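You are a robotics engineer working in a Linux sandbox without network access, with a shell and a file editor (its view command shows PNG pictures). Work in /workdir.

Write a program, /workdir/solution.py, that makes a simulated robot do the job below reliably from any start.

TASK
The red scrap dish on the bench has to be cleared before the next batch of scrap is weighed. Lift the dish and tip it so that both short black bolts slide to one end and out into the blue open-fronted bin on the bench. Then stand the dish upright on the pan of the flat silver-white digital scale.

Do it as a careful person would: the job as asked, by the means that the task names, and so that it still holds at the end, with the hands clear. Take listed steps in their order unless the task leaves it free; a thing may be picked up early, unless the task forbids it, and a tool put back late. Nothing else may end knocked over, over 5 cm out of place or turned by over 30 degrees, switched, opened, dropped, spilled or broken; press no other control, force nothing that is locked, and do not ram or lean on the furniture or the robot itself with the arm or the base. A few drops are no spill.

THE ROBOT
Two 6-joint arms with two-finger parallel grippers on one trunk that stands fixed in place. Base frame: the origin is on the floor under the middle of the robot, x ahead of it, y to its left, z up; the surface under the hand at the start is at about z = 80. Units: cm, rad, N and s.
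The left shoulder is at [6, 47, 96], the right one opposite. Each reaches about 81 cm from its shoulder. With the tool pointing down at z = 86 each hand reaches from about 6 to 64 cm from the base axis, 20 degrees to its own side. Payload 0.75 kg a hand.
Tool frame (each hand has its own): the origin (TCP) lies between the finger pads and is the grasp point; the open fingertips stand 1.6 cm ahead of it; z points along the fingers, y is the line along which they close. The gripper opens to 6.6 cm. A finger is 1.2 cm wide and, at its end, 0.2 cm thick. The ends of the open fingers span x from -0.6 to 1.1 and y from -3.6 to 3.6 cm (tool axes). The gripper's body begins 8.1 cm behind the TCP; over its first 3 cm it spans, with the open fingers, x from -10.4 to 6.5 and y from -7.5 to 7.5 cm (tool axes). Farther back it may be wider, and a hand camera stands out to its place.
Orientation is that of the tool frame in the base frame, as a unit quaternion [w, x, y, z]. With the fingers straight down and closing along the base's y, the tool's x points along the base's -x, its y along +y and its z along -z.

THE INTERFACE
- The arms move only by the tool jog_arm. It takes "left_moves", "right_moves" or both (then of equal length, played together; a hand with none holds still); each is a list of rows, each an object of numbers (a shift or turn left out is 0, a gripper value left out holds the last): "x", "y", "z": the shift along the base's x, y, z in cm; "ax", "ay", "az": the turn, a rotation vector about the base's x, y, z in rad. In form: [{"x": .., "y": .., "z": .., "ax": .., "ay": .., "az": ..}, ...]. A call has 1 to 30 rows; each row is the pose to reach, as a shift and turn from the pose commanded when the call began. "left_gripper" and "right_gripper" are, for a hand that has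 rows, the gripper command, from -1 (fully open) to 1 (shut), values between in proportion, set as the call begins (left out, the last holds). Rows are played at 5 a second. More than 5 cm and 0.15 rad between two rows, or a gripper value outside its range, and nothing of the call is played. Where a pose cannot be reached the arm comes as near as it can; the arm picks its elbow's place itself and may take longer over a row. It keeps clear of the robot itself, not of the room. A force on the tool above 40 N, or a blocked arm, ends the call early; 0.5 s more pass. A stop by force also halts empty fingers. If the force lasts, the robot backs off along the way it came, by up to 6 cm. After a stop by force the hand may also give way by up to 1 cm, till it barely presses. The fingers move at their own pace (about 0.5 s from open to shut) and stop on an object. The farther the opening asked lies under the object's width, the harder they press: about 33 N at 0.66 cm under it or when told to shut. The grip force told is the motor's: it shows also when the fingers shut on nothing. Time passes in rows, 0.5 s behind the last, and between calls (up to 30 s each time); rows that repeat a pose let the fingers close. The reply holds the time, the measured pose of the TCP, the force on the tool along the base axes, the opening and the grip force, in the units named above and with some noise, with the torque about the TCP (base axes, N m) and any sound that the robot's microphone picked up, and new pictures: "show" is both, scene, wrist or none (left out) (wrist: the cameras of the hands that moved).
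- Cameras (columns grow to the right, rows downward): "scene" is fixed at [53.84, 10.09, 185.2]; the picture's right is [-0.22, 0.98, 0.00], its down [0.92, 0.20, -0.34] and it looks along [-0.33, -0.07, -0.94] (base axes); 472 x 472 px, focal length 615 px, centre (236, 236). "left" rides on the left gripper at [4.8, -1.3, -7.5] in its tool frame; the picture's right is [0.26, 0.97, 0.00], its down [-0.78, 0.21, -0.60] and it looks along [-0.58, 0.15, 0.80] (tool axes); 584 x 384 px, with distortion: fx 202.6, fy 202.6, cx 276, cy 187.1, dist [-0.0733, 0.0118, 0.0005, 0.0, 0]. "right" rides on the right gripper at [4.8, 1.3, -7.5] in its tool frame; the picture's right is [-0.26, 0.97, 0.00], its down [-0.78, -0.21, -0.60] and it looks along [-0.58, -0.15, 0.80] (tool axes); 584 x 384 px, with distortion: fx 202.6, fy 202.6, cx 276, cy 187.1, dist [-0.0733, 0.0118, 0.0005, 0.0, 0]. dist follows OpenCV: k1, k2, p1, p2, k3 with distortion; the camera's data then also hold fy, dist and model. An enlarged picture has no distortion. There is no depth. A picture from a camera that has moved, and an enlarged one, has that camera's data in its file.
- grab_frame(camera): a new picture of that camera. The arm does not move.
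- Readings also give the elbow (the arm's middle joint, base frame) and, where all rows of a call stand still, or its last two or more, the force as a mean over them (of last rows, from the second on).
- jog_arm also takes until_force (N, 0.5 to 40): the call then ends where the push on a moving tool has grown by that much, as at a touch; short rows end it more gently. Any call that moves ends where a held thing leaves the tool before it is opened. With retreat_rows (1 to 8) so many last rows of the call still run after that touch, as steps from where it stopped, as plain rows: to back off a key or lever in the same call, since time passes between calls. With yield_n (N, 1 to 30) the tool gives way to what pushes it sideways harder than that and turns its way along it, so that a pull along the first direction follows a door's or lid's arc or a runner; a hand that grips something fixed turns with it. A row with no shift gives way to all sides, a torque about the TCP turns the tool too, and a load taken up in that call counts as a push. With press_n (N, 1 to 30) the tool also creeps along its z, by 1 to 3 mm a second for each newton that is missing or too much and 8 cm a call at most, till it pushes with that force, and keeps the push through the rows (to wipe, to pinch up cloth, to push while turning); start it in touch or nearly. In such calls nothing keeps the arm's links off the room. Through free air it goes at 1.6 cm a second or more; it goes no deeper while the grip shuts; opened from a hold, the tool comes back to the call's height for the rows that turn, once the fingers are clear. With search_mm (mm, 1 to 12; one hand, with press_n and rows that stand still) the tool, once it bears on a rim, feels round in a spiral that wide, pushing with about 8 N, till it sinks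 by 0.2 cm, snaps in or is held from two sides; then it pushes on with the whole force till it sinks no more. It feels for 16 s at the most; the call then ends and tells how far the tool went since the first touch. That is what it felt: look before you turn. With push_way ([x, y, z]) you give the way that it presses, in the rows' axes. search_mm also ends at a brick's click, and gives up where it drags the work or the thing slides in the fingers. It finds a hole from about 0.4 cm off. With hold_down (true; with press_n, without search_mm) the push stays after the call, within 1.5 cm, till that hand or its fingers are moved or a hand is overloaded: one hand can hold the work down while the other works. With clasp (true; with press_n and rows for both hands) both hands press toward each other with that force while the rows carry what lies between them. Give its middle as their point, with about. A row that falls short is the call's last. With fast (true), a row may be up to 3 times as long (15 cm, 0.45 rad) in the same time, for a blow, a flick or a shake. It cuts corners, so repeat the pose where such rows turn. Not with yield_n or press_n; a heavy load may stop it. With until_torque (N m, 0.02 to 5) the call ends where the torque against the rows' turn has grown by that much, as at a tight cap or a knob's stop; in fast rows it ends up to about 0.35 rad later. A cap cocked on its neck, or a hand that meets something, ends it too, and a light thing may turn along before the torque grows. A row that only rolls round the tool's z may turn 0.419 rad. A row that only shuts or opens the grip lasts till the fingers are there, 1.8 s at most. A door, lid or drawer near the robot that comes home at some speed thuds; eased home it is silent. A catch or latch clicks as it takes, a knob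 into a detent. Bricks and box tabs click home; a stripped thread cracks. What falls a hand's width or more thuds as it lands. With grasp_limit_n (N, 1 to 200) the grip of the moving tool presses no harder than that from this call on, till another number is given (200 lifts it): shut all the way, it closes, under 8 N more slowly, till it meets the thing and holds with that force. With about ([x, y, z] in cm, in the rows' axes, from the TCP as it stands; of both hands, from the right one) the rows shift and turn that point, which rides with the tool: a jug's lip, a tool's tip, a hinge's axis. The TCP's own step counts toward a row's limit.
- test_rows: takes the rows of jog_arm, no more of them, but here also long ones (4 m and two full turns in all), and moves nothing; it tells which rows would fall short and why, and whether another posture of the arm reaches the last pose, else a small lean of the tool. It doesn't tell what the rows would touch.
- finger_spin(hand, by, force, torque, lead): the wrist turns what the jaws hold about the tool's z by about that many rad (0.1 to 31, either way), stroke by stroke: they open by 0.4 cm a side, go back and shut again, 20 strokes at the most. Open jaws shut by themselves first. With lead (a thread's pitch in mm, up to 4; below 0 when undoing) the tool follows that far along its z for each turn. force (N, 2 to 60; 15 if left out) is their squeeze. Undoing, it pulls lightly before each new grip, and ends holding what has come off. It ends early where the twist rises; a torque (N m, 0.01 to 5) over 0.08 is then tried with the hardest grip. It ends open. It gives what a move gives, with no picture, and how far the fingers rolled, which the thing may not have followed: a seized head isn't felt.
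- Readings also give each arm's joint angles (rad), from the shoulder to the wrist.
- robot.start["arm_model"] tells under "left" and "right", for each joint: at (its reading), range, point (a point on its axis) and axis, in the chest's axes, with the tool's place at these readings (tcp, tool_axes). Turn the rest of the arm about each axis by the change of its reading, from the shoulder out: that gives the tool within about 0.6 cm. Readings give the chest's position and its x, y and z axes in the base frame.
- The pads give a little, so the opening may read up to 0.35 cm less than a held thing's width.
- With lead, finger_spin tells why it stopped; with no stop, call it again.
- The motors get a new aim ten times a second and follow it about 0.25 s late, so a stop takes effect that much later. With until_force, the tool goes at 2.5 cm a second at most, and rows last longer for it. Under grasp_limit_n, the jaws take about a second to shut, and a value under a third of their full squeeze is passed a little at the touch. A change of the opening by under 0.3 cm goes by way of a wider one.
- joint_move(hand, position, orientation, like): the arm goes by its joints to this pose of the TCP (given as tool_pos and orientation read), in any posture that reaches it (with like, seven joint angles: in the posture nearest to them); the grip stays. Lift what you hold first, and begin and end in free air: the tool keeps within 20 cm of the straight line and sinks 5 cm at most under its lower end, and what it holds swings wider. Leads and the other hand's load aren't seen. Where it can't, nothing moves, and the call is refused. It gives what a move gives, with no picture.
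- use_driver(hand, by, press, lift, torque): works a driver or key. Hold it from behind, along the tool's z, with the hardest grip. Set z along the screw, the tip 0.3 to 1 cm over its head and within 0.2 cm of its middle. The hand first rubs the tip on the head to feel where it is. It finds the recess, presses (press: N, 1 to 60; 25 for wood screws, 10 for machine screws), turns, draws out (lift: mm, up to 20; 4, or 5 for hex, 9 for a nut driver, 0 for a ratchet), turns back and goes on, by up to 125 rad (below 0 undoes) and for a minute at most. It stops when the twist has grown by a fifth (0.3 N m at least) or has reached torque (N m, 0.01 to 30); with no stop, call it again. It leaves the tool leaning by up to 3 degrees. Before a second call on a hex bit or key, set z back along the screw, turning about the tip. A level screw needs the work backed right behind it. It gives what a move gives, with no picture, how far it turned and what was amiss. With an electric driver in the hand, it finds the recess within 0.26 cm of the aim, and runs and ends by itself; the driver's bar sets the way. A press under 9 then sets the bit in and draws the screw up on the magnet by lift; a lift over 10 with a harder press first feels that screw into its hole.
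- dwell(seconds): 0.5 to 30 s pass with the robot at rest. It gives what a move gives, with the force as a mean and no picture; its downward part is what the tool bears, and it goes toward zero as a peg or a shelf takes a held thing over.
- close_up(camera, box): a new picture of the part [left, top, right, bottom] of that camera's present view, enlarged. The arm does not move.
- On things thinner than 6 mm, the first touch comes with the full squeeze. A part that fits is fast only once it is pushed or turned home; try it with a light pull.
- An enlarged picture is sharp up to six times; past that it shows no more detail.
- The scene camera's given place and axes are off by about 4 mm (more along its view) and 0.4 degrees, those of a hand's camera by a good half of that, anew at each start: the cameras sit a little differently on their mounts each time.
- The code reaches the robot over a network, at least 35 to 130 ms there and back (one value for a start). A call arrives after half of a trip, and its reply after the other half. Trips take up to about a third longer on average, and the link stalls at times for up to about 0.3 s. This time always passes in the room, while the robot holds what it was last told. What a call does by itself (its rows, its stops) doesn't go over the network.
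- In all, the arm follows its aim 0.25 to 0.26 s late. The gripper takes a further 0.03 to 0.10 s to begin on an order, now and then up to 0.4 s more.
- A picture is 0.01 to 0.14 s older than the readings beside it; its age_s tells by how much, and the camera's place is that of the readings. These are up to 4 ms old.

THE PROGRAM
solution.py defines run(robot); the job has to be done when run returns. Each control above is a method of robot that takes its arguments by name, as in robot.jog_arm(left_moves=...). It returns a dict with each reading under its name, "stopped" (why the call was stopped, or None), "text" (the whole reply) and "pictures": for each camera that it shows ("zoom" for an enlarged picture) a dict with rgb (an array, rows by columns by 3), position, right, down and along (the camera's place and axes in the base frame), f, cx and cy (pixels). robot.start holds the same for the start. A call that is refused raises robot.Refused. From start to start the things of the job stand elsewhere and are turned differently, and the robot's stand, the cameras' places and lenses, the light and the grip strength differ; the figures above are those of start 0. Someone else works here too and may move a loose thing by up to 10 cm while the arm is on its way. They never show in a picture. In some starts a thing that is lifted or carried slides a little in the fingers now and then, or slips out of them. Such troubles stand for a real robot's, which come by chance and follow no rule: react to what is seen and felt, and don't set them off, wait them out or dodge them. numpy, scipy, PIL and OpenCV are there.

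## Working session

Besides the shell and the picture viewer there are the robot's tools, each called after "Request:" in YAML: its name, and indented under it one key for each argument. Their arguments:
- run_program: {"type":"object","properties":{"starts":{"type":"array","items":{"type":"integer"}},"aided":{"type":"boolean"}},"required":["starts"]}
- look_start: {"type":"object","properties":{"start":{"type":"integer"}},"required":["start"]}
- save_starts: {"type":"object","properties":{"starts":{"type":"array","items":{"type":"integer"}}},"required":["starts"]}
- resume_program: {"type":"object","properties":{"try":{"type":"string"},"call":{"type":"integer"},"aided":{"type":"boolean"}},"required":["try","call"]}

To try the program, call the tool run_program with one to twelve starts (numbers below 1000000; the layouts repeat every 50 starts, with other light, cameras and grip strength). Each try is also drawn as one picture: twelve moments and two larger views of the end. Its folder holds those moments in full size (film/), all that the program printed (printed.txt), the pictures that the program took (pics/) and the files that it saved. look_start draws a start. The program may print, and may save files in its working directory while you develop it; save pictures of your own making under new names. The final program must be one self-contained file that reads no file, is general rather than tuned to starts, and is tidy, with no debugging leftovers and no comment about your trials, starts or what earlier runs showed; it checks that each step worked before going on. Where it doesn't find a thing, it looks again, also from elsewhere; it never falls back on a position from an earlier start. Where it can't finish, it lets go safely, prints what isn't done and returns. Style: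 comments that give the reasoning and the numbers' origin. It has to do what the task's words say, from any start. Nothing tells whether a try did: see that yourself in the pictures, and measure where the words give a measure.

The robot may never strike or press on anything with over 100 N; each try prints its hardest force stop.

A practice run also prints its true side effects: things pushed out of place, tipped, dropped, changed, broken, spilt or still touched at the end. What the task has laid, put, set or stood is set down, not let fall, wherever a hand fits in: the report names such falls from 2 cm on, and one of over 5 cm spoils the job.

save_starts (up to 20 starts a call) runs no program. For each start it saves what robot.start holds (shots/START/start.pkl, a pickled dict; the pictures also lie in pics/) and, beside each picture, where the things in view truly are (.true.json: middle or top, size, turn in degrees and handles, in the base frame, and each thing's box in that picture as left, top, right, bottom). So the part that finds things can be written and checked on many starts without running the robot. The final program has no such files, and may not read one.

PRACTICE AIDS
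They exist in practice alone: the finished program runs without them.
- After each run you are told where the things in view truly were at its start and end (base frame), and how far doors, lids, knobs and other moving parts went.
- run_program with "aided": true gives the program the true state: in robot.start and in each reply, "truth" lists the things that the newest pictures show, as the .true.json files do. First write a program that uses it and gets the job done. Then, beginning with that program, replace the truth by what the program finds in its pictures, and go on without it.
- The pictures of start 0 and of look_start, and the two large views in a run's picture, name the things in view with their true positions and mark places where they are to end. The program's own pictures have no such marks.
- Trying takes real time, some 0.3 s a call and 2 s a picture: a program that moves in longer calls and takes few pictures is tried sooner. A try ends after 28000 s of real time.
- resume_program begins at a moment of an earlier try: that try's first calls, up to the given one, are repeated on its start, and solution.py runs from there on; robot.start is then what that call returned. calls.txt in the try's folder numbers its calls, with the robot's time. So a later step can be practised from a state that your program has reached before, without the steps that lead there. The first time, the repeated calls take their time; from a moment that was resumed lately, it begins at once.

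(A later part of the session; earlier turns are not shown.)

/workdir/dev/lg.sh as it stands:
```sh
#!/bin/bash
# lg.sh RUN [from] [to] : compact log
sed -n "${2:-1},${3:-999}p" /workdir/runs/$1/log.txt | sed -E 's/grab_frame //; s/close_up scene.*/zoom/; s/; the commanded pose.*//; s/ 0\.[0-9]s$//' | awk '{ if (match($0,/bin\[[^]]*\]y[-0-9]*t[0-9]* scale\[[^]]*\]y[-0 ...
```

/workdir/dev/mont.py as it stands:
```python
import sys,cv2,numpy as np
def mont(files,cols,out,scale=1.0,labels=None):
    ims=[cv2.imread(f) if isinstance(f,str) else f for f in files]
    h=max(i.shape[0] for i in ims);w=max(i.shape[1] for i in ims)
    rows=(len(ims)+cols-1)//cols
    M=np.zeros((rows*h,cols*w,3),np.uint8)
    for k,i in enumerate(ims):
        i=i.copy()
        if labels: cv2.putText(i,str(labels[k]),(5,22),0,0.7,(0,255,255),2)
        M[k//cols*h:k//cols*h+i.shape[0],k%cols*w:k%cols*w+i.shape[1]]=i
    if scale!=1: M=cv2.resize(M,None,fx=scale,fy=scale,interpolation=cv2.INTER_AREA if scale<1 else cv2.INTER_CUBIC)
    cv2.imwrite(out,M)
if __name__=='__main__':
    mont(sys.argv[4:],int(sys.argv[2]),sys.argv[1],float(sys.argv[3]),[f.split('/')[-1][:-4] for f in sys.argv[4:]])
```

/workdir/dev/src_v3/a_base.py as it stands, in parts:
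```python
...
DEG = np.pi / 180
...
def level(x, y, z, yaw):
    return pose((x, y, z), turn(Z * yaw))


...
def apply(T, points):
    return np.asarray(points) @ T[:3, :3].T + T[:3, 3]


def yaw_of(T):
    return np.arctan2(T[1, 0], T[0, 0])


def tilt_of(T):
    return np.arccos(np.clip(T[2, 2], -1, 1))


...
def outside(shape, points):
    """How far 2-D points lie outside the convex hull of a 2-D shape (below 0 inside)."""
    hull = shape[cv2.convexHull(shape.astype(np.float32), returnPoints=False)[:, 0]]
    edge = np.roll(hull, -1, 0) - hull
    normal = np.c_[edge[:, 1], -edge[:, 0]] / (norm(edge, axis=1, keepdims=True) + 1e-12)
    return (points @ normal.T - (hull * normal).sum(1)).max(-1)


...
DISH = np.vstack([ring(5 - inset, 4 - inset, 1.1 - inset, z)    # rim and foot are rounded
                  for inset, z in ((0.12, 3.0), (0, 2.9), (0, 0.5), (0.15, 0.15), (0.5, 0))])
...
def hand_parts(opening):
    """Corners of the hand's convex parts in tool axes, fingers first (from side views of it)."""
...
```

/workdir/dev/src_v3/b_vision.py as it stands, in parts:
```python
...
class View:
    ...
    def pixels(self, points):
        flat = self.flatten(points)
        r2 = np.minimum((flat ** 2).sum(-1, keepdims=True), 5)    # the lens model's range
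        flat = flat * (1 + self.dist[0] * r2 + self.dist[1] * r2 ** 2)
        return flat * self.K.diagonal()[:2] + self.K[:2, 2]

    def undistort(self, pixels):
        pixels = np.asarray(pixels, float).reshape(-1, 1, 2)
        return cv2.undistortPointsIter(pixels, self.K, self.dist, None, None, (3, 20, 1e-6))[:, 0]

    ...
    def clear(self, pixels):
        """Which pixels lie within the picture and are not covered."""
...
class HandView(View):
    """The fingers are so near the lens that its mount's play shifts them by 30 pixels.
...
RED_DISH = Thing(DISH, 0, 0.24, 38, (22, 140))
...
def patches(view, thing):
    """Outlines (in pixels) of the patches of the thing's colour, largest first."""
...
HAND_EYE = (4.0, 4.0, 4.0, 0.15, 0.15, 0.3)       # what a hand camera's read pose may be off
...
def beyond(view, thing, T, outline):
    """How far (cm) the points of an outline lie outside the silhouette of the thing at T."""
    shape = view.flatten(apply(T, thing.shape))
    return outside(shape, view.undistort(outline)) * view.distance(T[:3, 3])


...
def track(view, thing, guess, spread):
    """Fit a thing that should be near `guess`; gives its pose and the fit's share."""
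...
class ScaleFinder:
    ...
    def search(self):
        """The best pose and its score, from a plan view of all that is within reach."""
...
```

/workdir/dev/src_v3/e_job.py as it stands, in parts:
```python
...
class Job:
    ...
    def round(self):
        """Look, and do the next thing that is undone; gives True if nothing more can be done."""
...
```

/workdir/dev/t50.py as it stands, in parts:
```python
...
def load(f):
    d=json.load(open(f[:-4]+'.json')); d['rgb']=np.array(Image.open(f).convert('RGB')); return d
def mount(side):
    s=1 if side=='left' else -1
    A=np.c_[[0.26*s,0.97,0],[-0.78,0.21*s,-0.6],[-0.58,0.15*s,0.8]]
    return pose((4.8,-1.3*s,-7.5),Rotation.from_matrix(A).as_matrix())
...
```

```bash
cd /workdir; W=130 dev/lg.sh 050_start34 143 166 | grep -v ' right dish'; W=130 dev/lg.sh 050_start34 179 202| grep -v ' right dish'; W=130 dev/lg.sh 050_start34 250 290 | grep -E ' r [0-9]|track dish|take|hold'
```

```text
> take right
 63 r 16 t 82.6 [37.72,-1.68,90.7] F [-15.3,-21.8,-3.0] q [0.02,1.52,-0.07] w 2.33 0.0  
 = track dish [34.9,1.4,79.7]y62t3 1.00
 65 r 3 t 84.0 [37.41,-1.8,85.52] F [15.7,21.4,-1.8] q [-0.04,1.32,-0.09] w 2.33 0.0  
 = track dish [34.8,1.5,80.1]y63t8 0.94
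 67 r 1 t 85.0 [36.62,-1.48,86.26] F [14.2,22.1,-2.0] q [-0.13,1.23,-0.05] w 2.33 0.1  
 = track dish [34.9,1.5,80.4]y63t14 0.90
 69 r 2 t 86.3 [36.15,-1.09,87.87] F [-7.7,-14.7,-3.8] q [-0.26,1.3,0.04] w 2.33 0.0  
 = track dish [35.0,1.7,80.2]y63t10 0.97
 71 r 1 t 87.4 [36.59,-1.1,86.76] F [7.5,14.2,0.9] q [-0.18,1.24,0.01] w 2.33 0.1  
 = track dish [34.8,1.7,80.2]y63t10 0.95
 73 r 1 t 88.6 [36.27,-1.72,85.3] F [11.7,23.0,-2.4] q [-0.16,1.17,-0.0] w 2.33 0.0  
 = track dish [34.6,1.8,80.2]y64t7 0.76
 75 r 1 t 89.6 [36.65,-1.62,85.77] F [-2.3,-3.2,-7.8] q [-0.08,1.18,-0.08] w 2.33 0.1  
 = track dish [34.8,1.5,80.5]y63t15 0.90
 77 r 2 t 90.9 [36.23,-0.8,88.97] F [-9.9,-19.3,-3.2] q [-0.27,1.3,0.05] w 2.33 0.0  
!!! the hand could not be lined up with the dish
> take right
 83 r 16 t 101.5 [37.53,-1.66,90.42] F [-15.3,-21.7,-2.7] q [0.02,1.52,-0.06] w 2.33 0.1  
 = track dish [34.9,1.5,79.7]y62t3 1.00
 85 r 3 t 102.9 [37.51,-1.87,85.44] F [17.0,24.1,-2.3] q [-0.03,1.31,-0.1] w 2.33 0.1  
 = track dish [34.7,1.6,80.0]y63t6 0.85
 87 r 1 t 104.0 [36.94,-1.64,86.1] F [14.4,21.4,-2.3] q [-0.06,1.2,-0.1] w 2.33 0.0  
 = track dish [34.9,1.4,80.5]y63t17 0.97
 89 r 2 t 105.2 [35.74,-1.17,87.32] F [-3.7,-6.9,-6.7] q [-0.31,1.26,0.09] w 2.33 0.0  
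 = track dish [35.1,1.5,80.9]y63t24 0.88
 91 r 2 t 106.5 [35.34,-0.42,89.04] F [-8.8,-21.2,-2.5] q [-0.44,1.31,0.18] w 2.33 0.0  
 = track dish [35.3,1.6,81.0]y63t28 0.92
 93 r 1 t 107.6 [34.98,-0.39,88.29] F [3.1,8.5,5.1] q [-0.52,1.28,0.26] w 2.33 0.0  
 = track dish [35.3,1.6,81.1]y63t34 0.74
 95 r 1 t 108.7 [34.26,-0.62,87.33] F [4.4,14.0,1.5] q [-0.63,1.25,0.39] w 2.33 0.0  
 = track dish [35.3,1.8,81.4]y64t42 0.66
 97 r 2 t 110.0 [33.13,-0.75,86.75] F [6.7,21.8,-4.1] q [-0.8,1.19,0.59] w 2.33 0.0  
!!! the hand could not be lined up with the dish
> take right
 123 r 16 t 141.0 [37.62,-1.75,90.59] F [-15.9,-21.9,-3.0] q [0.02,1.52,-0.07] w 2.33 0.0  
 = track dish [35.0,1.5,79.8]y62t4 1.00
 125 r 3 t 142.6 [37.26,-1.65,85.47] F [15.9,25.0,-1.4] q [-0.06,1.31,-0.08] w 2.33 0.1  
 = track dish [34.8,1.5,80.2]y63t9 0.94
 127 r 1 t 143.6 [36.66,-1.58,86.61] F [13.1,21.1,-2.2] q [-0.13,1.2,-0.04] w 2.33 0.0  
 = track dish [34.8,1.7,80.4]y63t10 0.89
 130 r 5 t 145.9 [36.84,-1.28,85.53] F [3.5,4.4,5.2] q [-0.14,1.12,-0.03] w 2.33 0.1  
 131 r 4 t 147.3 [36.6,-1.82,82.83] F [-7.0,-12.7,1.9] q [-0.14,1.11,-0.02] w 2.33 0.0  
 = track dish [34.3,2.0,80.1]y65t6 0.72
 133 r 5 t 149.4 [36.53,-1.77,82.9] F [-10.9,-18.5,2.9] q [-0.13,1.12,-0.02] w 0.22 33.2  
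 134 r 5 t 151.0 [36.27,-2.25,84.72] F [-2.1,-2.9,-8.4] q [-0.13,1.22,-0.04] w 0.19 33.6  
 = track dish [34.0,1.4,81.9]y63t9 0.82
 = measure_hold [-2.0,-4.1,2.5] lean -4 roll 1 twist -0
 = take [-1.5,-3.8,2.6] lean -0 roll -0 twist 0 1.2s
 137 r 12 t 154.5 [39.42,-16.59,89.03] F [-13.6,-12.3,-1.6] q [0.01,1.3,-0.33] w 0.0 25.6 stopped in row 11 (right hand): the held
 138 r 5 t 156.3 [39.41,-16.44,89.04] F [-13.1,-11.7,-1.6] q [0.01,1.31,-0.33] w 2.39 0.1  
 139 r 6 t 158.2 [39.39,-16.36,95.45] F [-0.9,-1.9,-8.7] q [0.01,1.54,-0.33] w 2.39 0.0  
```

```bash
cd /workdir; W=150 dev/lg.sh 050_start124 378 450 | grep -E ' [lr] [0-9]|^>|take|hold|!!!|right dish|find_standing dish' | head -34; echo; W=150 dev/lg.sh 050_start134 325 400 | grep -E ' [lr] [0-9]|^>|take|hold|!!!|right dish|find_standing dish' | head -34
```

```text
 168 l 11 t 237.5 [35.95,16.09,96.27] F [0.6,2.2,2.1] q [-0.87,1.54,2.07] w 0.18 27.5  
 171 l 17 t 242.2 [33.09,13.1,95.17] F [-3.2,14.8,3.2] q [-1.26,1.91,2.26] w 0.18 27.3  ['heard: thud']
 173 l 25 t 249.6 [39.6,18.94,95.79] F [8.4,-3.8,4.3] q [0.5,1.57,1.1] w 0.18 27.5  
 = measure_hold [1.6,3.8,2.3] lean -36 roll -1 twist 1
> stand left
!!! no place for the dish is within reach
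> round
 176 l 3 t 252.3 [39.47,18.88,97.41] F [-2.7,0.8,-8.8] q [0.5,1.64,1.15] w 0.18 27.2  
 = measure_hold [1.6,3.8,2.3] lean -36 roll -0 twist 1
> put_back left
 179 l 30 t 260.2 [32.37,5.31,97.16] F [-9.3,20.9,-4.0] q [-0.48,1.84,-1.09] w 0.18 27.0  
 180 l 17 t 264.2 [30.28,-10.44,88.57] F [1.3,-5.4,5.0] q [-0.48,1.04,-2.15] w 0.18 26.8  
> lower left
 181 l 1 t 265.1 [30.28,-10.41,88.22] F [1.8,-5.3,5.9] q [-0.48,1.03,-2.14] w 0.18 26.6  
 182 l 1 t 265.9 [30.22,-10.46,87.69] F [1.1,-4.6,5.2] q [-0.49,1.02,-2.14] w 0.18 26.4  
 183 l 1 t 266.7 [30.21,-10.45,87.39] F [1.3,-5.5,6.2] q [-0.49,1.01,-2.13] w 0.18 27.7  
 184 l 1 t 267.8 [30.21,-10.44,86.92] F [2.1,-6.4,4.7] q [-0.49,1.0,-2.12] w 0.18 27.2  
 185 l 1 t 268.6 [30.2,-10.43,86.42] F [-0.7,1.6,3.9] q [-0.5,1.0,-2.12] w 0.18 27.3  
 186 l 1 t 269.4 [30.2,-10.47,86.17] F [1.4,-5.2,4.7] q [-0.5,0.99,-2.11] w 0.18 26.9  
 187 l 1 t 270.3 [30.18,-10.47,85.67] F [1.9,-5.9,3.8] q [-0.5,0.98,-2.11] w 0.18 26.6  
 188 l 1 t 271.1 [30.19,-10.48,85.25] F [2.0,-5.1,4.9] q [-0.51,0.97,-2.1] w 0.18 26.8  
 189 l 1 t 271.9 [30.19,-10.47,84.84] F [1.7,-5.6,6.3] q [-0.51,0.96,-2.1] w 0.18 27.3  
 190 l 1 t 272.8 [30.19,-10.44,84.47] F [1.9,-5.4,5.4] q [-0.51,0.96,-2.09] w 0.18 26.8  
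 191 l 1 t 273.6 [30.25,-10.53,84.29] F [-2.0,6.5,6.5] q [-0.52,0.95,-2.09] w 0.18 27.4  
 192 l 1 t 274.4 [30.29,-10.62,84.25] F [-0.3,-2.7,7.6] q [-0.52,0.94,-2.08] w 0.18 26.8  
 193 l 1 t 275.3 [30.32,-10.72,84.2] F [0.6,-6.5,10.1] q [-0.53,0.93,-2.07] w 0.18 26.8  
 194 l 1 t 276.1 [30.27,-10.78,83.79] F [1.0,-5.6,9.9] q [-0.53,0.92,-2.07] w 0.21 26.7  
 195 l 1 t 277.0 [30.26,-10.81,83.47] F [0.1,-5.3,9.9] q [-0.54,0.92,-2.06] w 0.19 27.0  
 196 l 1 t 277.8 [30.29,-10.88,83.45] F [0.8,-10.7,12.7] q [-0.54,0.91,-2.06] w 0.19 26.6  
 197 l 1 t 278.6 [30.3,-10.9,83.45] F [3.8,-10.9,8.3] q [-0.54,0.91,-2.06] w 0.19 27.6  
 198 l 5 t 280.9 [30.26,-10.93,83.46] F [-3.1,11.3,-1.0] q [-0.54,0.91,-2.06] w 2.4 0.1  
 199 l 6 t 282.7 [29.98,-10.12,87.49] F [-0.4,2.7,-8.4] q [-0.47,1.08,-2.17] w 2.4 0.0  
 200 l 18 t 287.0 [6.44,23.06,106.71] F [2.2,-11.2,4.3] q [-0.03,1.62,0.01] w 2.4 0.1  
 = find_standing dish [33.2,-8.8,80.0]y152t0 1.00

 157 l 10 t 185.7 [32.22,17.95,96.28] F [3.3,-2.5,2.3] q [1.12,1.1,-1.98] w 0.18 32.8  
 160 l 16 t 189.9 [32.36,21.52,95.19] F [-2.3,-1.1,5.0] q [1.52,1.59,-2.62] w 0.18 32.9  
 163 l 5 t 191.9 [32.16,22.7,94.55] F [-7.0,-0.3,6.0] q [1.57,1.75,-2.75] w 0.18 32.9  
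 165 l 26 t 199.4 [30.86,11.1,95.42] F [2.3,-5.4,4.6] q [-0.29,1.92,-0.67] w 0.18 33.1  
 = measure_hold [2.1,-3.7,2.5] lean -34 roll -4 twist -1
> stand left
!!! no place for the dish is within reach
> round
 168 l 3 t 201.7 [30.84,11.25,97.33] F [-5.2,9.7,-6.8] q [-0.3,1.99,-0.69] w 0.18 33.2  
 = measure_hold [2.0,-3.7,2.5] lean -35 roll -4 twist -0
> put_back left
 171 l 28 t 209.0 [33.9,0.24,87.18] F [-13.8,17.3,0.5] q [0.5,1.5,1.37] w 0.18 32.9  
> lower left
 172 l 1 t 209.7 [33.86,0.11,86.74] F [-15.4,18.0,0.0] q [0.5,1.5,1.37] w 0.18 32.7  
 173 l 1 t 210.5 [33.87,0.01,86.71] F [0.1,2.0,4.3] q [0.5,1.49,1.37] w 0.18 32.9  
 174 l 1 t 211.3 [33.91,-0.04,86.31] F [4.4,-3.2,5.4] q [0.5,1.48,1.36] w 0.18 33.4  
 175 l 1 t 212.1 [33.85,0.02,86.25] F [-3.9,4.5,-0.3] q [0.5,1.48,1.36] w 0.18 33.4  
 176 l 5 t 213.8 [33.82,0.02,86.24] F [-0.4,0.6,1.4] q [0.5,1.48,1.36] w 2.38 0.1  
 177 l 6 t 215.6 [33.88,-0.08,92.42] F [-1.5,1.7,-7.0] q [0.5,1.69,1.48] w 2.38 0.2  
 178 l 19 t 220.0 [5.72,23.98,106.26] F [0.6,-10.0,5.4] q [0.01,1.6,0.01] w 2.38 0.0  
 = find_standing dish [30.5,1.7,80.0]y29t0 1.00
> count_binned
> take right
 184 r 18 t 226.0 [30.72,-2.69,91.38] F [-6.4,-14.6,-0.8] q [-0.44,0.82,-2.19] w 2.37 0.1  
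 185 right dish[30.2,2.4,81.5]y28t0 
```

```bash
cd /workdir; ls runs/050_start34/pics | grep right.png | tr '\n' ' '; python3 dev/mont.py dev/m.png 3 0.8 $(ls runs/050_start34/pics/*_right.png | sed -n '2,4p;10,12p'); cat > dev/t56.py <<'E'
import glob,re
import numpy as np
pat=re.compile(r'^\s+\d+ ([lr]) (\d+) t \S+ \[([^\]]+)\] F \[([^\]]+)\].* w (\S+)')
S=[]
for f in sorted(glob.glob('runs/0[1-5]*/log.txt')):
    L=open(f).read().split('\n'); last=None; i=0
    for i,l in enumerate(L):
        m=pat.match(l)
        if m: last=(float(m[3].split(',')[2]),float(m[4].split(',')[2]))
        if l.startswith('> lower') and last:
            seq=[last]
            for k in L[i+1:]:
                m=pat.match(k)
                if not m or m[2]!='1': break
                seq.append((float(m[3].split(',')[2]),float(m[4].split(',')[2])))
            if len(seq)>2: S.append((f[5:-8],i+1,np.array(seq[:-1])))
if __name__=='__main__':
    print(len(S)); steady=[];first=[];fin=[]
    for f,i,s in S:
        dz=-np.diff(s[:,0]); F=s[1:,1]; sl=np.where(dz>0.25)[0]
        fin.append(F[-1])
        if len(sl): first.append(F[sl[0]])
        if len(sl)>2: steady.append(np.median(F[sl]))
        if F[-1]<9 or dz[-1]>0.25: print(f,i,' '.join(f'{a:.2f}/{b:.0f}' for a,b in zip(dz,F)),'z',s[-1,0])
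    for n,a in (('steady',steady),('first',first),('final',fin)): print(n,np.percentile(a,[0,2,10,50,90,98,100]).round(1))
E
python3 dev/t56.py | tail -42 | cut -c1-170
```

```text
000_right.png 074_right.png 077_right.png 079_right.png 081_right.png 083_right.png 085_right.png 088_right.png 097_right.png 100_right.png 102_right.png 104_right.png 106_right.png 108_right.png 111_right.png 120_right.png 122_right.png 125_right.png 127_right.png 129_right.png 131_right.png 133_right.png 142_right.png 144_right.png 146_right.png 150_right.png 153_right.png 164_right.png 166_right.png 169_right.png 173_right.png 176_right.png 179_right.png 014_start69 141 0.21/4 0.31/3 0.22/5 0.37/4 0.37/5 0.43/5 0.35/5 0.37/6 0.32/6 0.04/9 z 83.26
015_start50 137 0.20/2 0.32/3 0.36/4 0.30/5 0.49/5 0.37/4 0.40/4 0.34/4 0.42/5 0.42/4 0.30/5 0.16/6 0.22/8 z 81.96
015_start50 236 0.09/3 0.59/0 0.34/2 0.31/2 0.21/5 z 84.72
016_start100 198 0.13/3 0.40/1 0.08/3 0.25/5 0.40/4 0.16/5 0.44/6 0.45/5 0.29/5 0.33/6 0.17/8 z 82.27
016_start102 208 -0.05/1 0.21/4 0.26/4 0.31/5 0.32/6 0.45/6 0.33/6 0.25/7 0.20/8 0.34/10 z 85.27
016_start104 84 0.27/2 0.16/3 0.19/6 0.46/5 0.57/4 0.24/5 0.31/6 0.22/8 z 84.04
017_start115 168 0.28/3 0.28/4 0.31/4 0.45/4 0.22/4 0.32/4 0.34/5 0.42/5 0.42/6 -0.01/9 z 83.13
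017_start115 238 0.02/4 0.28/5 0.28/5 0.33/6 0.39/7 0.36/6 0.40/7 0.38/6 0.34/6 0.29/10 z 84.89
017_start119 45 0.36/2 0.28/3 0.27/4 0.31/5 0.47/5 0.43/4 0.41/4 0.35/4 0.33/5 0.32/6 0.14/9 z 82.42
017_start119 124 0.29/0 0.19/2 0.25/4 0.36/5 0.42/6 z 85.3
017_start119 214 0.13/3 0.54/2 0.18/4 0.46/4 0.36/5 0.26/6 0.43/5 0.35/5 0.33/5 0.43/5 0.39/5 0.13/7 z 82.16
017_start119 277 0.28/4 0.18/4 0.35/6 0.30/6 0.49/6 0.41/6 0.34/6 0.38/6 0.39/6 0.40/7 0.26/9 z 84.65
018_start103 86 0.26/3 0.36/3 0.18/4 0.34/5 0.36/5 0.42/5 0.38/6 0.43/6 0.32/5 0.06/8 z 83.08
018_start119 56 0.29/1 0.21/5 0.33/4 0.38/5 0.52/4 0.32/3 0.35/4 0.54/4 0.21/6 0.05/9 z 83.0
019_start115 94 0.34/2 0.53/2 0.26/4 0.16/5 0.29/4 0.30/6 0.47/4 0.36/5 0.39/5 0.41/5 0.19/7 z 82.72
026_start122 161 0.27/3 0.30/4 0.16/5 0.37/5 0.33/6 0.36/6 0.46/5 0.38/6 0.39/6 0.44/5 0.24/4 0.22/9 z 82.4
026_start24 145 0.18/2 0.28/4 0.35/4 0.18/6 0.44/5 0.39/5 0.40/4 0.41/5 0.31/5 0.59/4 0.08/6 0.06/8 0.11/8 0.37/9 z 83.52
026_start30 97 0.34/2 0.25/5 0.30/5 0.33/5 0.36/6 0.40/5 0.44/5 0.37/5 0.40/5 0.38/5 0.12/8 z 82.68
029_start74 30 0.37/2 0.33/3 0.08/5 0.41/5 0.37/6 0.49/5 0.33/5 0.44/6 0.39/5 0.21/6 0.03/8 z 83.3
031_start124 66 -0.01/4 0.22/4 0.29/4 0.52/4 0.22/5 0.28/6 0.38/5 0.24/8 0.28/9 0.26/9 z 83.33
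031_start153 188 0.29/3 0.30/4 0.30/7 0.31/6 0.43/6 0.36/6 0.40/6 0.43/6 0.39/6 0.37/5 0.25/9 z 84.44
033_start155 98 0.24/3 0.27/5 0.28/4 0.25/5 0.36/5 0.45/5 0.43/5 0.36/5 0.36/5 0.34/5 0.21/8 0.12/9 0.26/11 z 82.35
035_start309 189 0.40/3 0.24/4 0.27/6 0.36/5 0.45/7 0.38/6 0.38/5 0.35/7 0.38/6 0.44/6 0.39/5 0.41/5 0.41/6 0.34/8 z 83.36
035_start313 190 0.32/5 0.44/6 0.36/7 0.45/6 0.42/6 0.38/7 0.44/7 0.41/6 0.39/6 0.35/6 0.34/6 0.37/7 0.21/10 0.27/12 z 83.7
036_start124 55 0.13/-0 0.19/1 0.12/3 0.08/5 0.40/4 0.39/6 0.43/5 0.35/4 0.27/5 0.29/7 0.16/9 0.28/10 z 82.49
036_start226 95 0.06/4 0.21/5 0.40/5 0.31/5 0.24/6 0.39/5 0.38/5 0.33/6 0.19/8 0.26/10 z 83.42
047_start34 56 0.48/-3 0.18/-2 0.48/-3 0.08/-1 0.31/-0 0.36/-2 0.19/-0 0.17/0 0.36/1 0.23/2 z 83.63
047_start34 122 0.21/-3 0.26/-1 0.32/-2 0.06/-0 0.21/0 0.28/2 0.25/1 0.29/2 0.08/2 0.10/4 z 84.19
047_start84 108 0.44/1 0.12/3 0.18/3 0.20/4 0.25/5 0.53/4 0.32/4 0.48/4 0.40/4 0.26/5 0.22/7 z 82.49
048_start0 308 0.12/2 0.27/4 0.35/4 0.38/5 0.29/5 0.61/4 0.40/4 0.42/4 0.23/5 0.39/6 0.21/7 0.26/9 z 82.4
048_start2 432 0.34/1 0.21/2 0.27/4 0.24/5 0.39/5 0.41/6 0.39/5 0.63/4 0.18/5 0.20/6 0.21/6 z 82.52
048_start2 518 0.28/2 0.17/4 0.25/6 0.42/6 0.39/5 0.38/5 0.46/6 0.21/7 0.20/9 z 85.25
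048_start3 516 0.05/-3 0.15/-2 0.19/-1 0.07/0 0.06/2 0.34/1 0.18/2 0.06/4 0.31/4 0.31/5 0.25/7 z 83.4
049_start0 121 0.41/1 0.19/2 0.32/2 0.36/4 0.39/4 0.39/6 0.39/5 0.41/5 0.44/5 0.34/5 0.24/6 z 82.48
049_start55 327 0.19/-5 0.23/-3 0.08/-1 0.08/-1 0.18/0 0.14/2 0.10/4 0.42/2 0.38/3 0.32/4 0.28/6 0.25/8 z 82.9
049_start58 308 0.47/3 0.41/3 0.37/3 0.35/5 0.32/4 0.34/5 0.37/6 0.42/5 0.12/8 z 83.2
050_start134 195 0.29/3 0.14/2 0.43/4 0.32/4 0.36/5 0.40/4 0.38/4 0.39/5 0.28/6 0.18/7 0.19/8 z 82.61
050_start134 375 0.44/0 0.03/4 0.40/5 z 86.31
050_start34 112 0.27/4 0.21/4 0.47/4 0.25/5 0.42/5 0.42/5 0.45/5 0.29/5 0.27/7 0.16/8 0.29/9 z 82.77
steady [-1.5  3.7  4.5  5.6  6.5  7.   8.2]
first [-2.7  1.   3.1  5.3  6.6  7.3  7.8]
final [ 2.3  6.5  8.9 11.9 15.2 17.8 21.1]
```

View /workdir/dev/m.png

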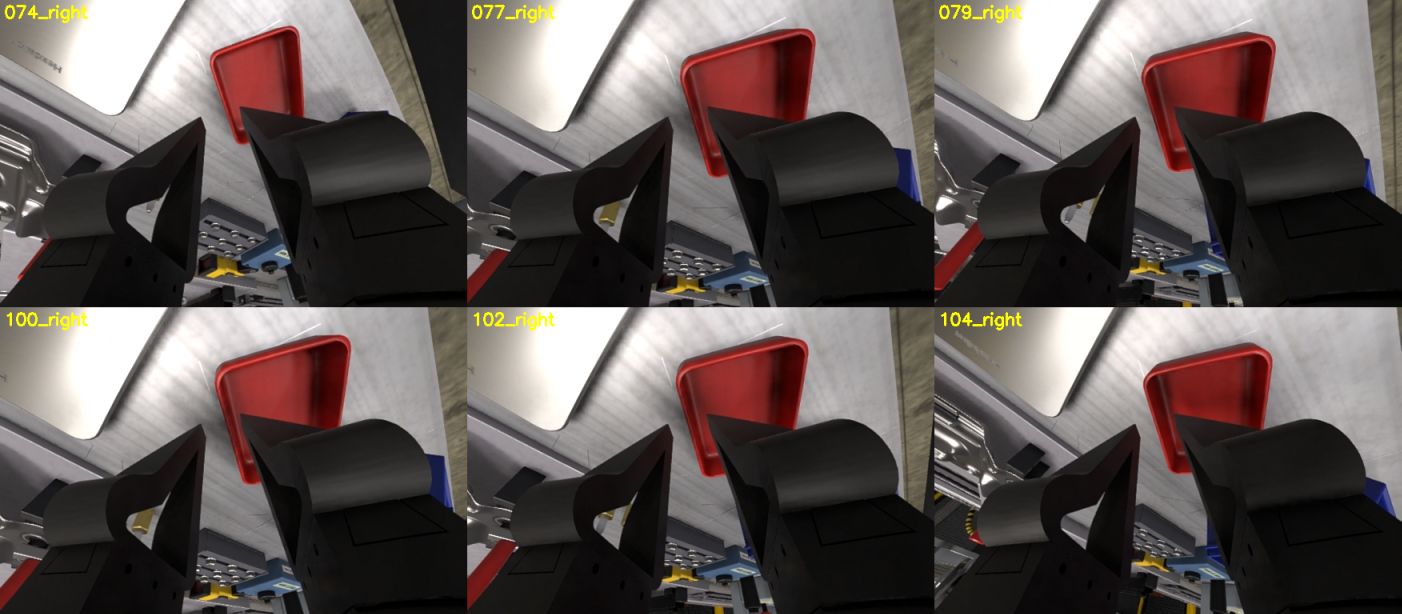

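```bash
cd /workdir; cat > dev/t57.py <<'E'
import glob,re,sys
import numpy as np
R=[]
for f in sorted(glob.glob(sys.argv[1] if len(sys.argv)>1 else 'runs/0[2-5]*/log.txt')):
    L=open(f).read().split('\n')
    for i,l in enumerate(L):
        if l.startswith('> take'):
            seq=[];end=''
            for k in L[i+1:]:
                m=re.search(r'track dish \[.*\]y-?\d+t(\d+) ([\d.]+)',k)
                if m: seq.append((int(m[1]),float(m[2])))
                if '!!!' in k: end=k[4:30]; break
                if '= take' in k: seq=seq[:-1]; end=re.search(r'lean -?\d+',k)[0].replace('-',''); break
            if seq: R.append((f[5:-8],i+1,seq,end))
print(len(R))
ok=[r for r in R if r[3].startswith('lean')]
print('first tilt',np.percentile([r[2][0][0] for r in ok],[0,10,50,90,99,100]))
print('growth',np.percentile([max(t for t,s in r[2])-r[2][0][0] for r in ok],[0,10,50,90,99,100]))
print('looks',np.bincount([len(r[2]) for r in ok]), 'least share',np.percentile([min(s for t,s in r[2]) for r in ok],[0,1,10,50]))
for r in R:
    if max(t for t,s in r[2] if s>0.6 or t==r[2][0][0])-r[2][0][0]>4 or r[2][0][0]>7: print(r[0],r[1],' '.join(f'{t}/{s}' for t,s in r[2]),r[3])
E
python3 dev/t57.py | tail -32
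```

```text
194
first tilt [ 0.    1.    3.    4.    8.74 13.  ]
growth [0. 0. 0. 2. 4. 6.]
looks [  0   0   0   2 138  31   0   1] least share [0.7    0.7071 0.803  1.    ]
035_start300 11 2/1.0 2/1.0 7/0.93 10/0.91 3/0.76 the dish is not in the fin
047_start34 416 3/1.0 14/1.0 the dish has been moved
049_start1 297 13/1.0 14/1.0 13/1.0 11/1.0 lean 30
050_start34 143 3/1.0 8/0.94 14/0.9 10/0.97 10/0.95 7/0.76 15/0.9 the hand could not be line
050_start34 179 3/1.0 6/0.85 17/0.97 24/0.88 28/0.92 34/0.74 42/0.66 the hand could not be line
050_start34 215 4/1.0 19/1.0 26/0.92 2/0.96 6/1.0 4/0.95 9/0.86 the hand could not be line
050_start34 251 4/1.0 9/0.94 10/0.89 6/0.72 lean 0
050_start34 301 13/1.0 17/0.92 14/1.0 13/0.76 lean 30
```

```bash
cd /workdir; cat > dev/t58.py <<'E'
import sys;sys.path.insert(0,'dev')
from t50 import *
def hv(f,op=2.4):
    cam=f[:-4].split('_')[-1]; p=load(f); v=HandView(cam,p,[]); tool=v.T@inv(mount(cam))
    return HandView(cam,p,[apply(tool,q) for q in hand_parts(op)[:4]]),tool
def P(T): return f"{np.round(T[:3,3],1).tolist()} y{np.degrees(yaw_of(T)):.0f} t{np.degrees(tilt_of(T)):.0f}".replace(', ',',')
if __name__=='__main__':
  for seq in ((74,77,79,81,83,85,88),(142,144,146,150)):
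    fs=[f'runs/050_start34/pics/{n:03d}_right.png' for n in seq]
    first,sh=track(hv(fs[0])[0],RED_DISH,level(34.9,1.4,80,62*DEG),HAND_EYE); print(P(first),sh)
    for f in fs[1:]:
        v,tool=hv(f); print('  z%.1f'%tool[2,3],end=' ')
        for s in (0.15,0.02,0.01,0.005):
            T,sh=track(v,RED_DISH,first,(4,4,4,s,s,0.3)); print(P(T),'%.2f |'%sh,end=' ')
        print()
E
python3 dev/t58.py
```

```text
[34.9,1.4,79.7] y62 t3 1.0
  z85.5 [34.8,1.5,80.1] y63 t8 0.94 | [34.7,1.6,79.9] y63 t5 0.93 | [34.6,1.6,79.8] y63 t4 0.92 | [34.6,1.6,79.8] y63 t3 0.94 | 
  z86.2 [34.5,1.8,79.9] y64 t6 0.86 | [34.6,1.7,79.9] y64 t5 0.90 | [34.6,1.7,79.9] y64 t4 0.87 | [34.6,1.6,79.8] y63 t3 0.75 | 
  z87.9 [34.8,1.8,80.1] y63 t5 0.97 | [34.8,1.8,80.1] y64 t5 0.97 | [34.8,1.8,80.1] y64 t4 0.96 | [34.8,1.8,80.0] y63 t3 0.96 | 
  z86.7 [34.6,1.8,80.0] y64 t5 0.94 | [34.7,1.8,80.0] y64 t5 0.97 | [34.7,1.7,79.9] y64 t4 0.96 | [34.6,1.7,79.9] y64 t3 0.90 | 
  z85.3 [34.6,1.9,80.1] y64 t6 0.80 | [34.6,1.9,80.1] y64 t6 0.77 | [34.6,1.7,79.9] y64 t4 0.66 | [34.5,1.7,79.9] y63 t3 0.65 | 
  z85.8 [34.8,1.5,80.5] y63 t15 0.90 | [34.6,1.8,80.1] y64 t6 0.81 | [34.6,1.7,79.9] y63 t4 0.71 | [34.5,1.7,79.9] y63 t3 0.69 | 
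[35.0,1.5,79.8] y62 t4 1.0
  z85.5 [34.8,1.5,80.2] y63 t9 0.94 | [34.7,1.6,80.1] y63 t7 0.93 | [34.7,1.6,80.0] y63 t5 0.95 | [34.7,1.6,79.9] y63 t5 0.95 | 
  z86.6 [34.8,1.6,80.4] y63 t11 0.95 | [34.7,1.7,80.1] y64 t6 0.88 | [34.7,1.7,80.0] y64 t5 0.83 | [34.6,1.6,80.0] y64 t5 0.81 | 
  z82.8 [34.3,2.0,80.1] y65 t6 0.69 | [34.4,1.8,80.1] y65 t5 0.66 | [34.4,1.8,80.0] y65 t5 0.66 | [34.4,1.8,80.0] y65 t5 0.65 | 
```

```bash
cd /workdir; cat > dev/t59.py <<'E'
from t58 import *
from mont import mont
first,sh=track(hv('runs/050_start34/pics/074_right.png')[0],RED_DISH,level(34.9,1.4,80,62*DEG),HAND_EYE)
ims=[]
for n in (79,85,150):
    f=f'runs/050_start34/pics/{n:03d}_right.png'; v,tool=hv(f)
    T,sh=track(v,RED_DISH,first,(4,4,4,.01,.01,0.3))
    k=3; im=cv2.resize(load(f)['rgb'][...,::-1],None,fx=k,fy=k,interpolation=cv2.INTER_CUBIC)
    o=patches(v,RED_DISH)[0]; flat=v.undistort(o); o=o[outside(flat,flat)*v.K[0,0]>-4]
    g=beyond(v,RED_DISH,T,o); c=v.clear(o)
    hull=cv2.convexHull(((v.pixels(apply(T,DISH))+.5)*k).astype(np.int32)); cv2.polylines(im,[hull],True,(255,255,0),1)
    for p,gg,cc in zip(o,g,c): cv2.circle(im,tuple(((p+.5)*k).astype(int)),2,(0,255,0) if cc and abs(gg)<.15 else (0,255,255) if cc else (255,0,0),-1)
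    ims.append(im[0:260*k,240*k:500*k])
mont(ims,3,'dev/m.png',0.65,['79','85','150'])
E
cd dev && sed -i 's#^import sys;sys.path.insert(0,.dev.)#import sys;sys.path.insert(0,"/workdir/dev")#' t58.py && cd .. && PYTHONPATH=dev python3 dev/t59.py
```

```text
Traceback (most recent call last):
  File "/workdir/dev/t59.py", line 1, in <module>
    from t58 import *
  File "/workdir/dev/t58.py", line 2, in <module>
    from t50 import *
  File "/workdir/dev/t50.py", line 4, in <module>
    exec(''.join(open(f'src/{n}.py').read() for n in ('a_base','b_vision','c_arm','d_plan')))
    ~~~~^^^^^^^^^^^^^^^^^^^^^^^^^^^^^^^^^^^^^^^^^^^^^^^^^^^^^^^^^^^^^^^^^^^^^^^^^^^^^^^^^^^^^
  File "<string>", line 17, in <module>
ModuleNotFoundError: No module named 'cv2'
```

View /workdir/dev/m.png

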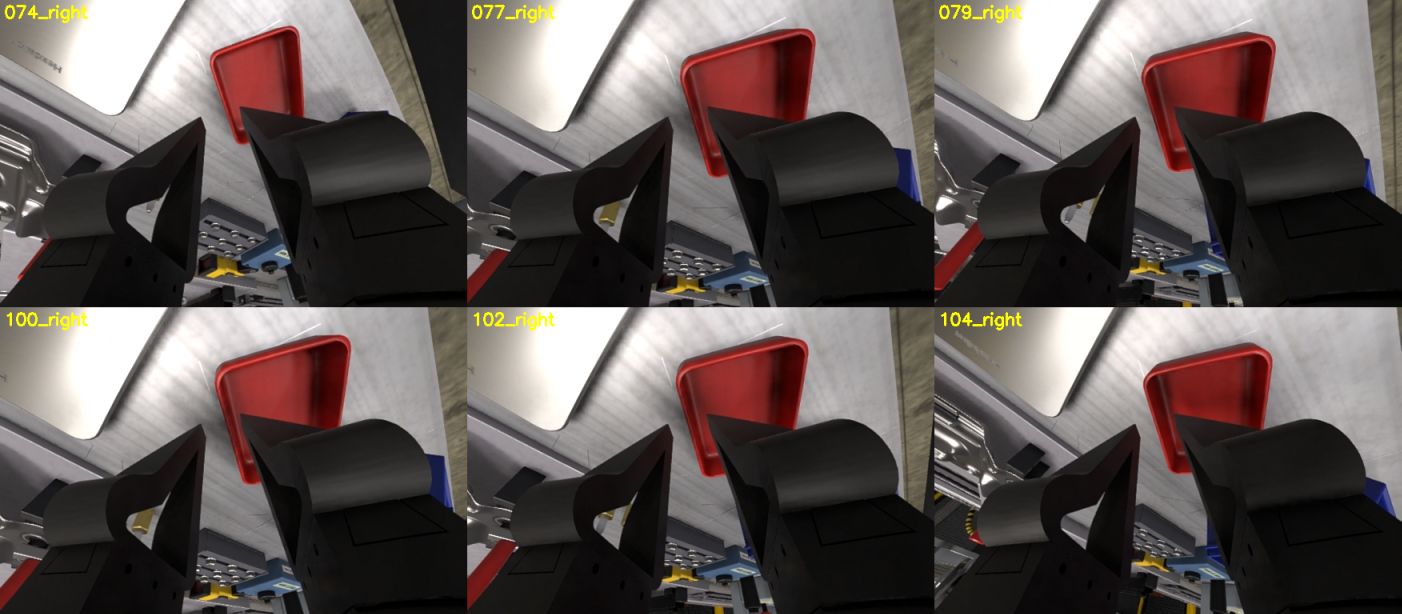

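```bash
cd /workdir; python3 dev/t59.py
```

```text
(no output)
```

View /workdir/dev/m.png

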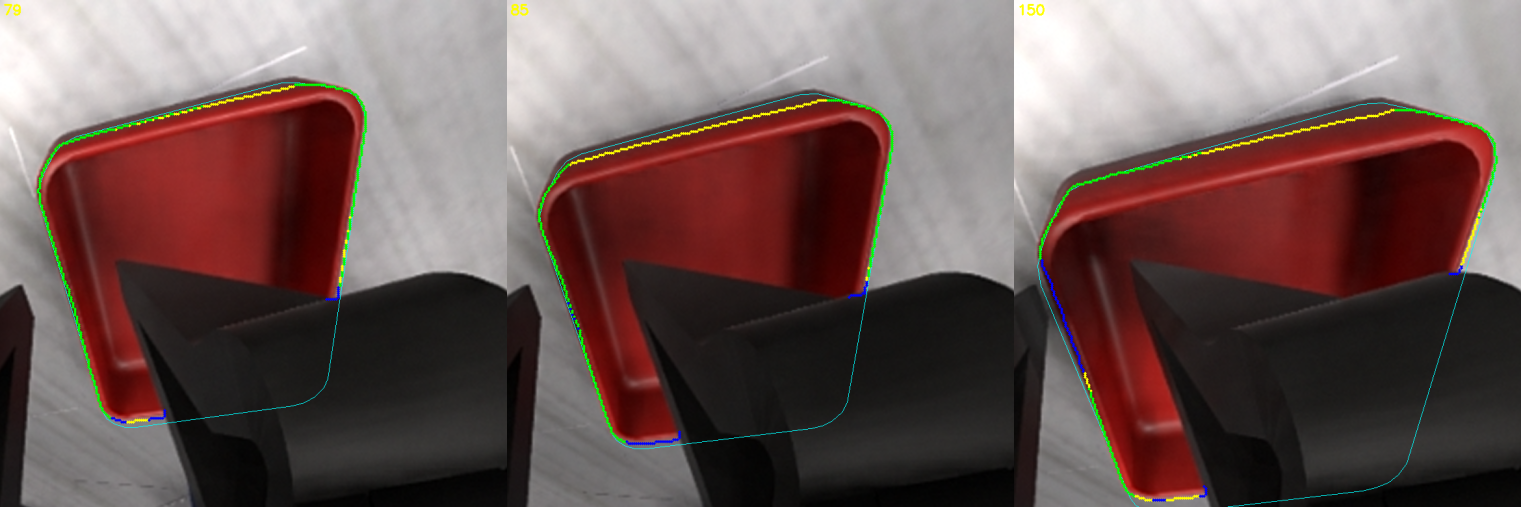

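```bash
cd /workdir; python3 - <<'E'
import glob,re
import numpy as np
S=[];odd=[]
for f in sorted(glob.glob('runs/0[2-5]*/log.txt')):
    L=open(f).read().split('\n')
    for i,l in enumerate(L):
        if '= measure_hold' in l or 'not in the fingers' in l:
            k=i-1; sh=[]
            while 'track dish' in L[k]: sh.insert(0,float(L[k].split()[-2])); k-=1
            if sh:
                S.append(sh[-1])
                if len(sh)>1 or sh[-1]<0.75: odd.append((f[5:-8],i+1,sh,l.strip()[:60]))
print(len(S),np.percentile(S,[0,1,5,10,50]))
for o in odd: print(*o)
E
```

```text
619 [0.82 0.95 0.98 0.99 1.  ]
```

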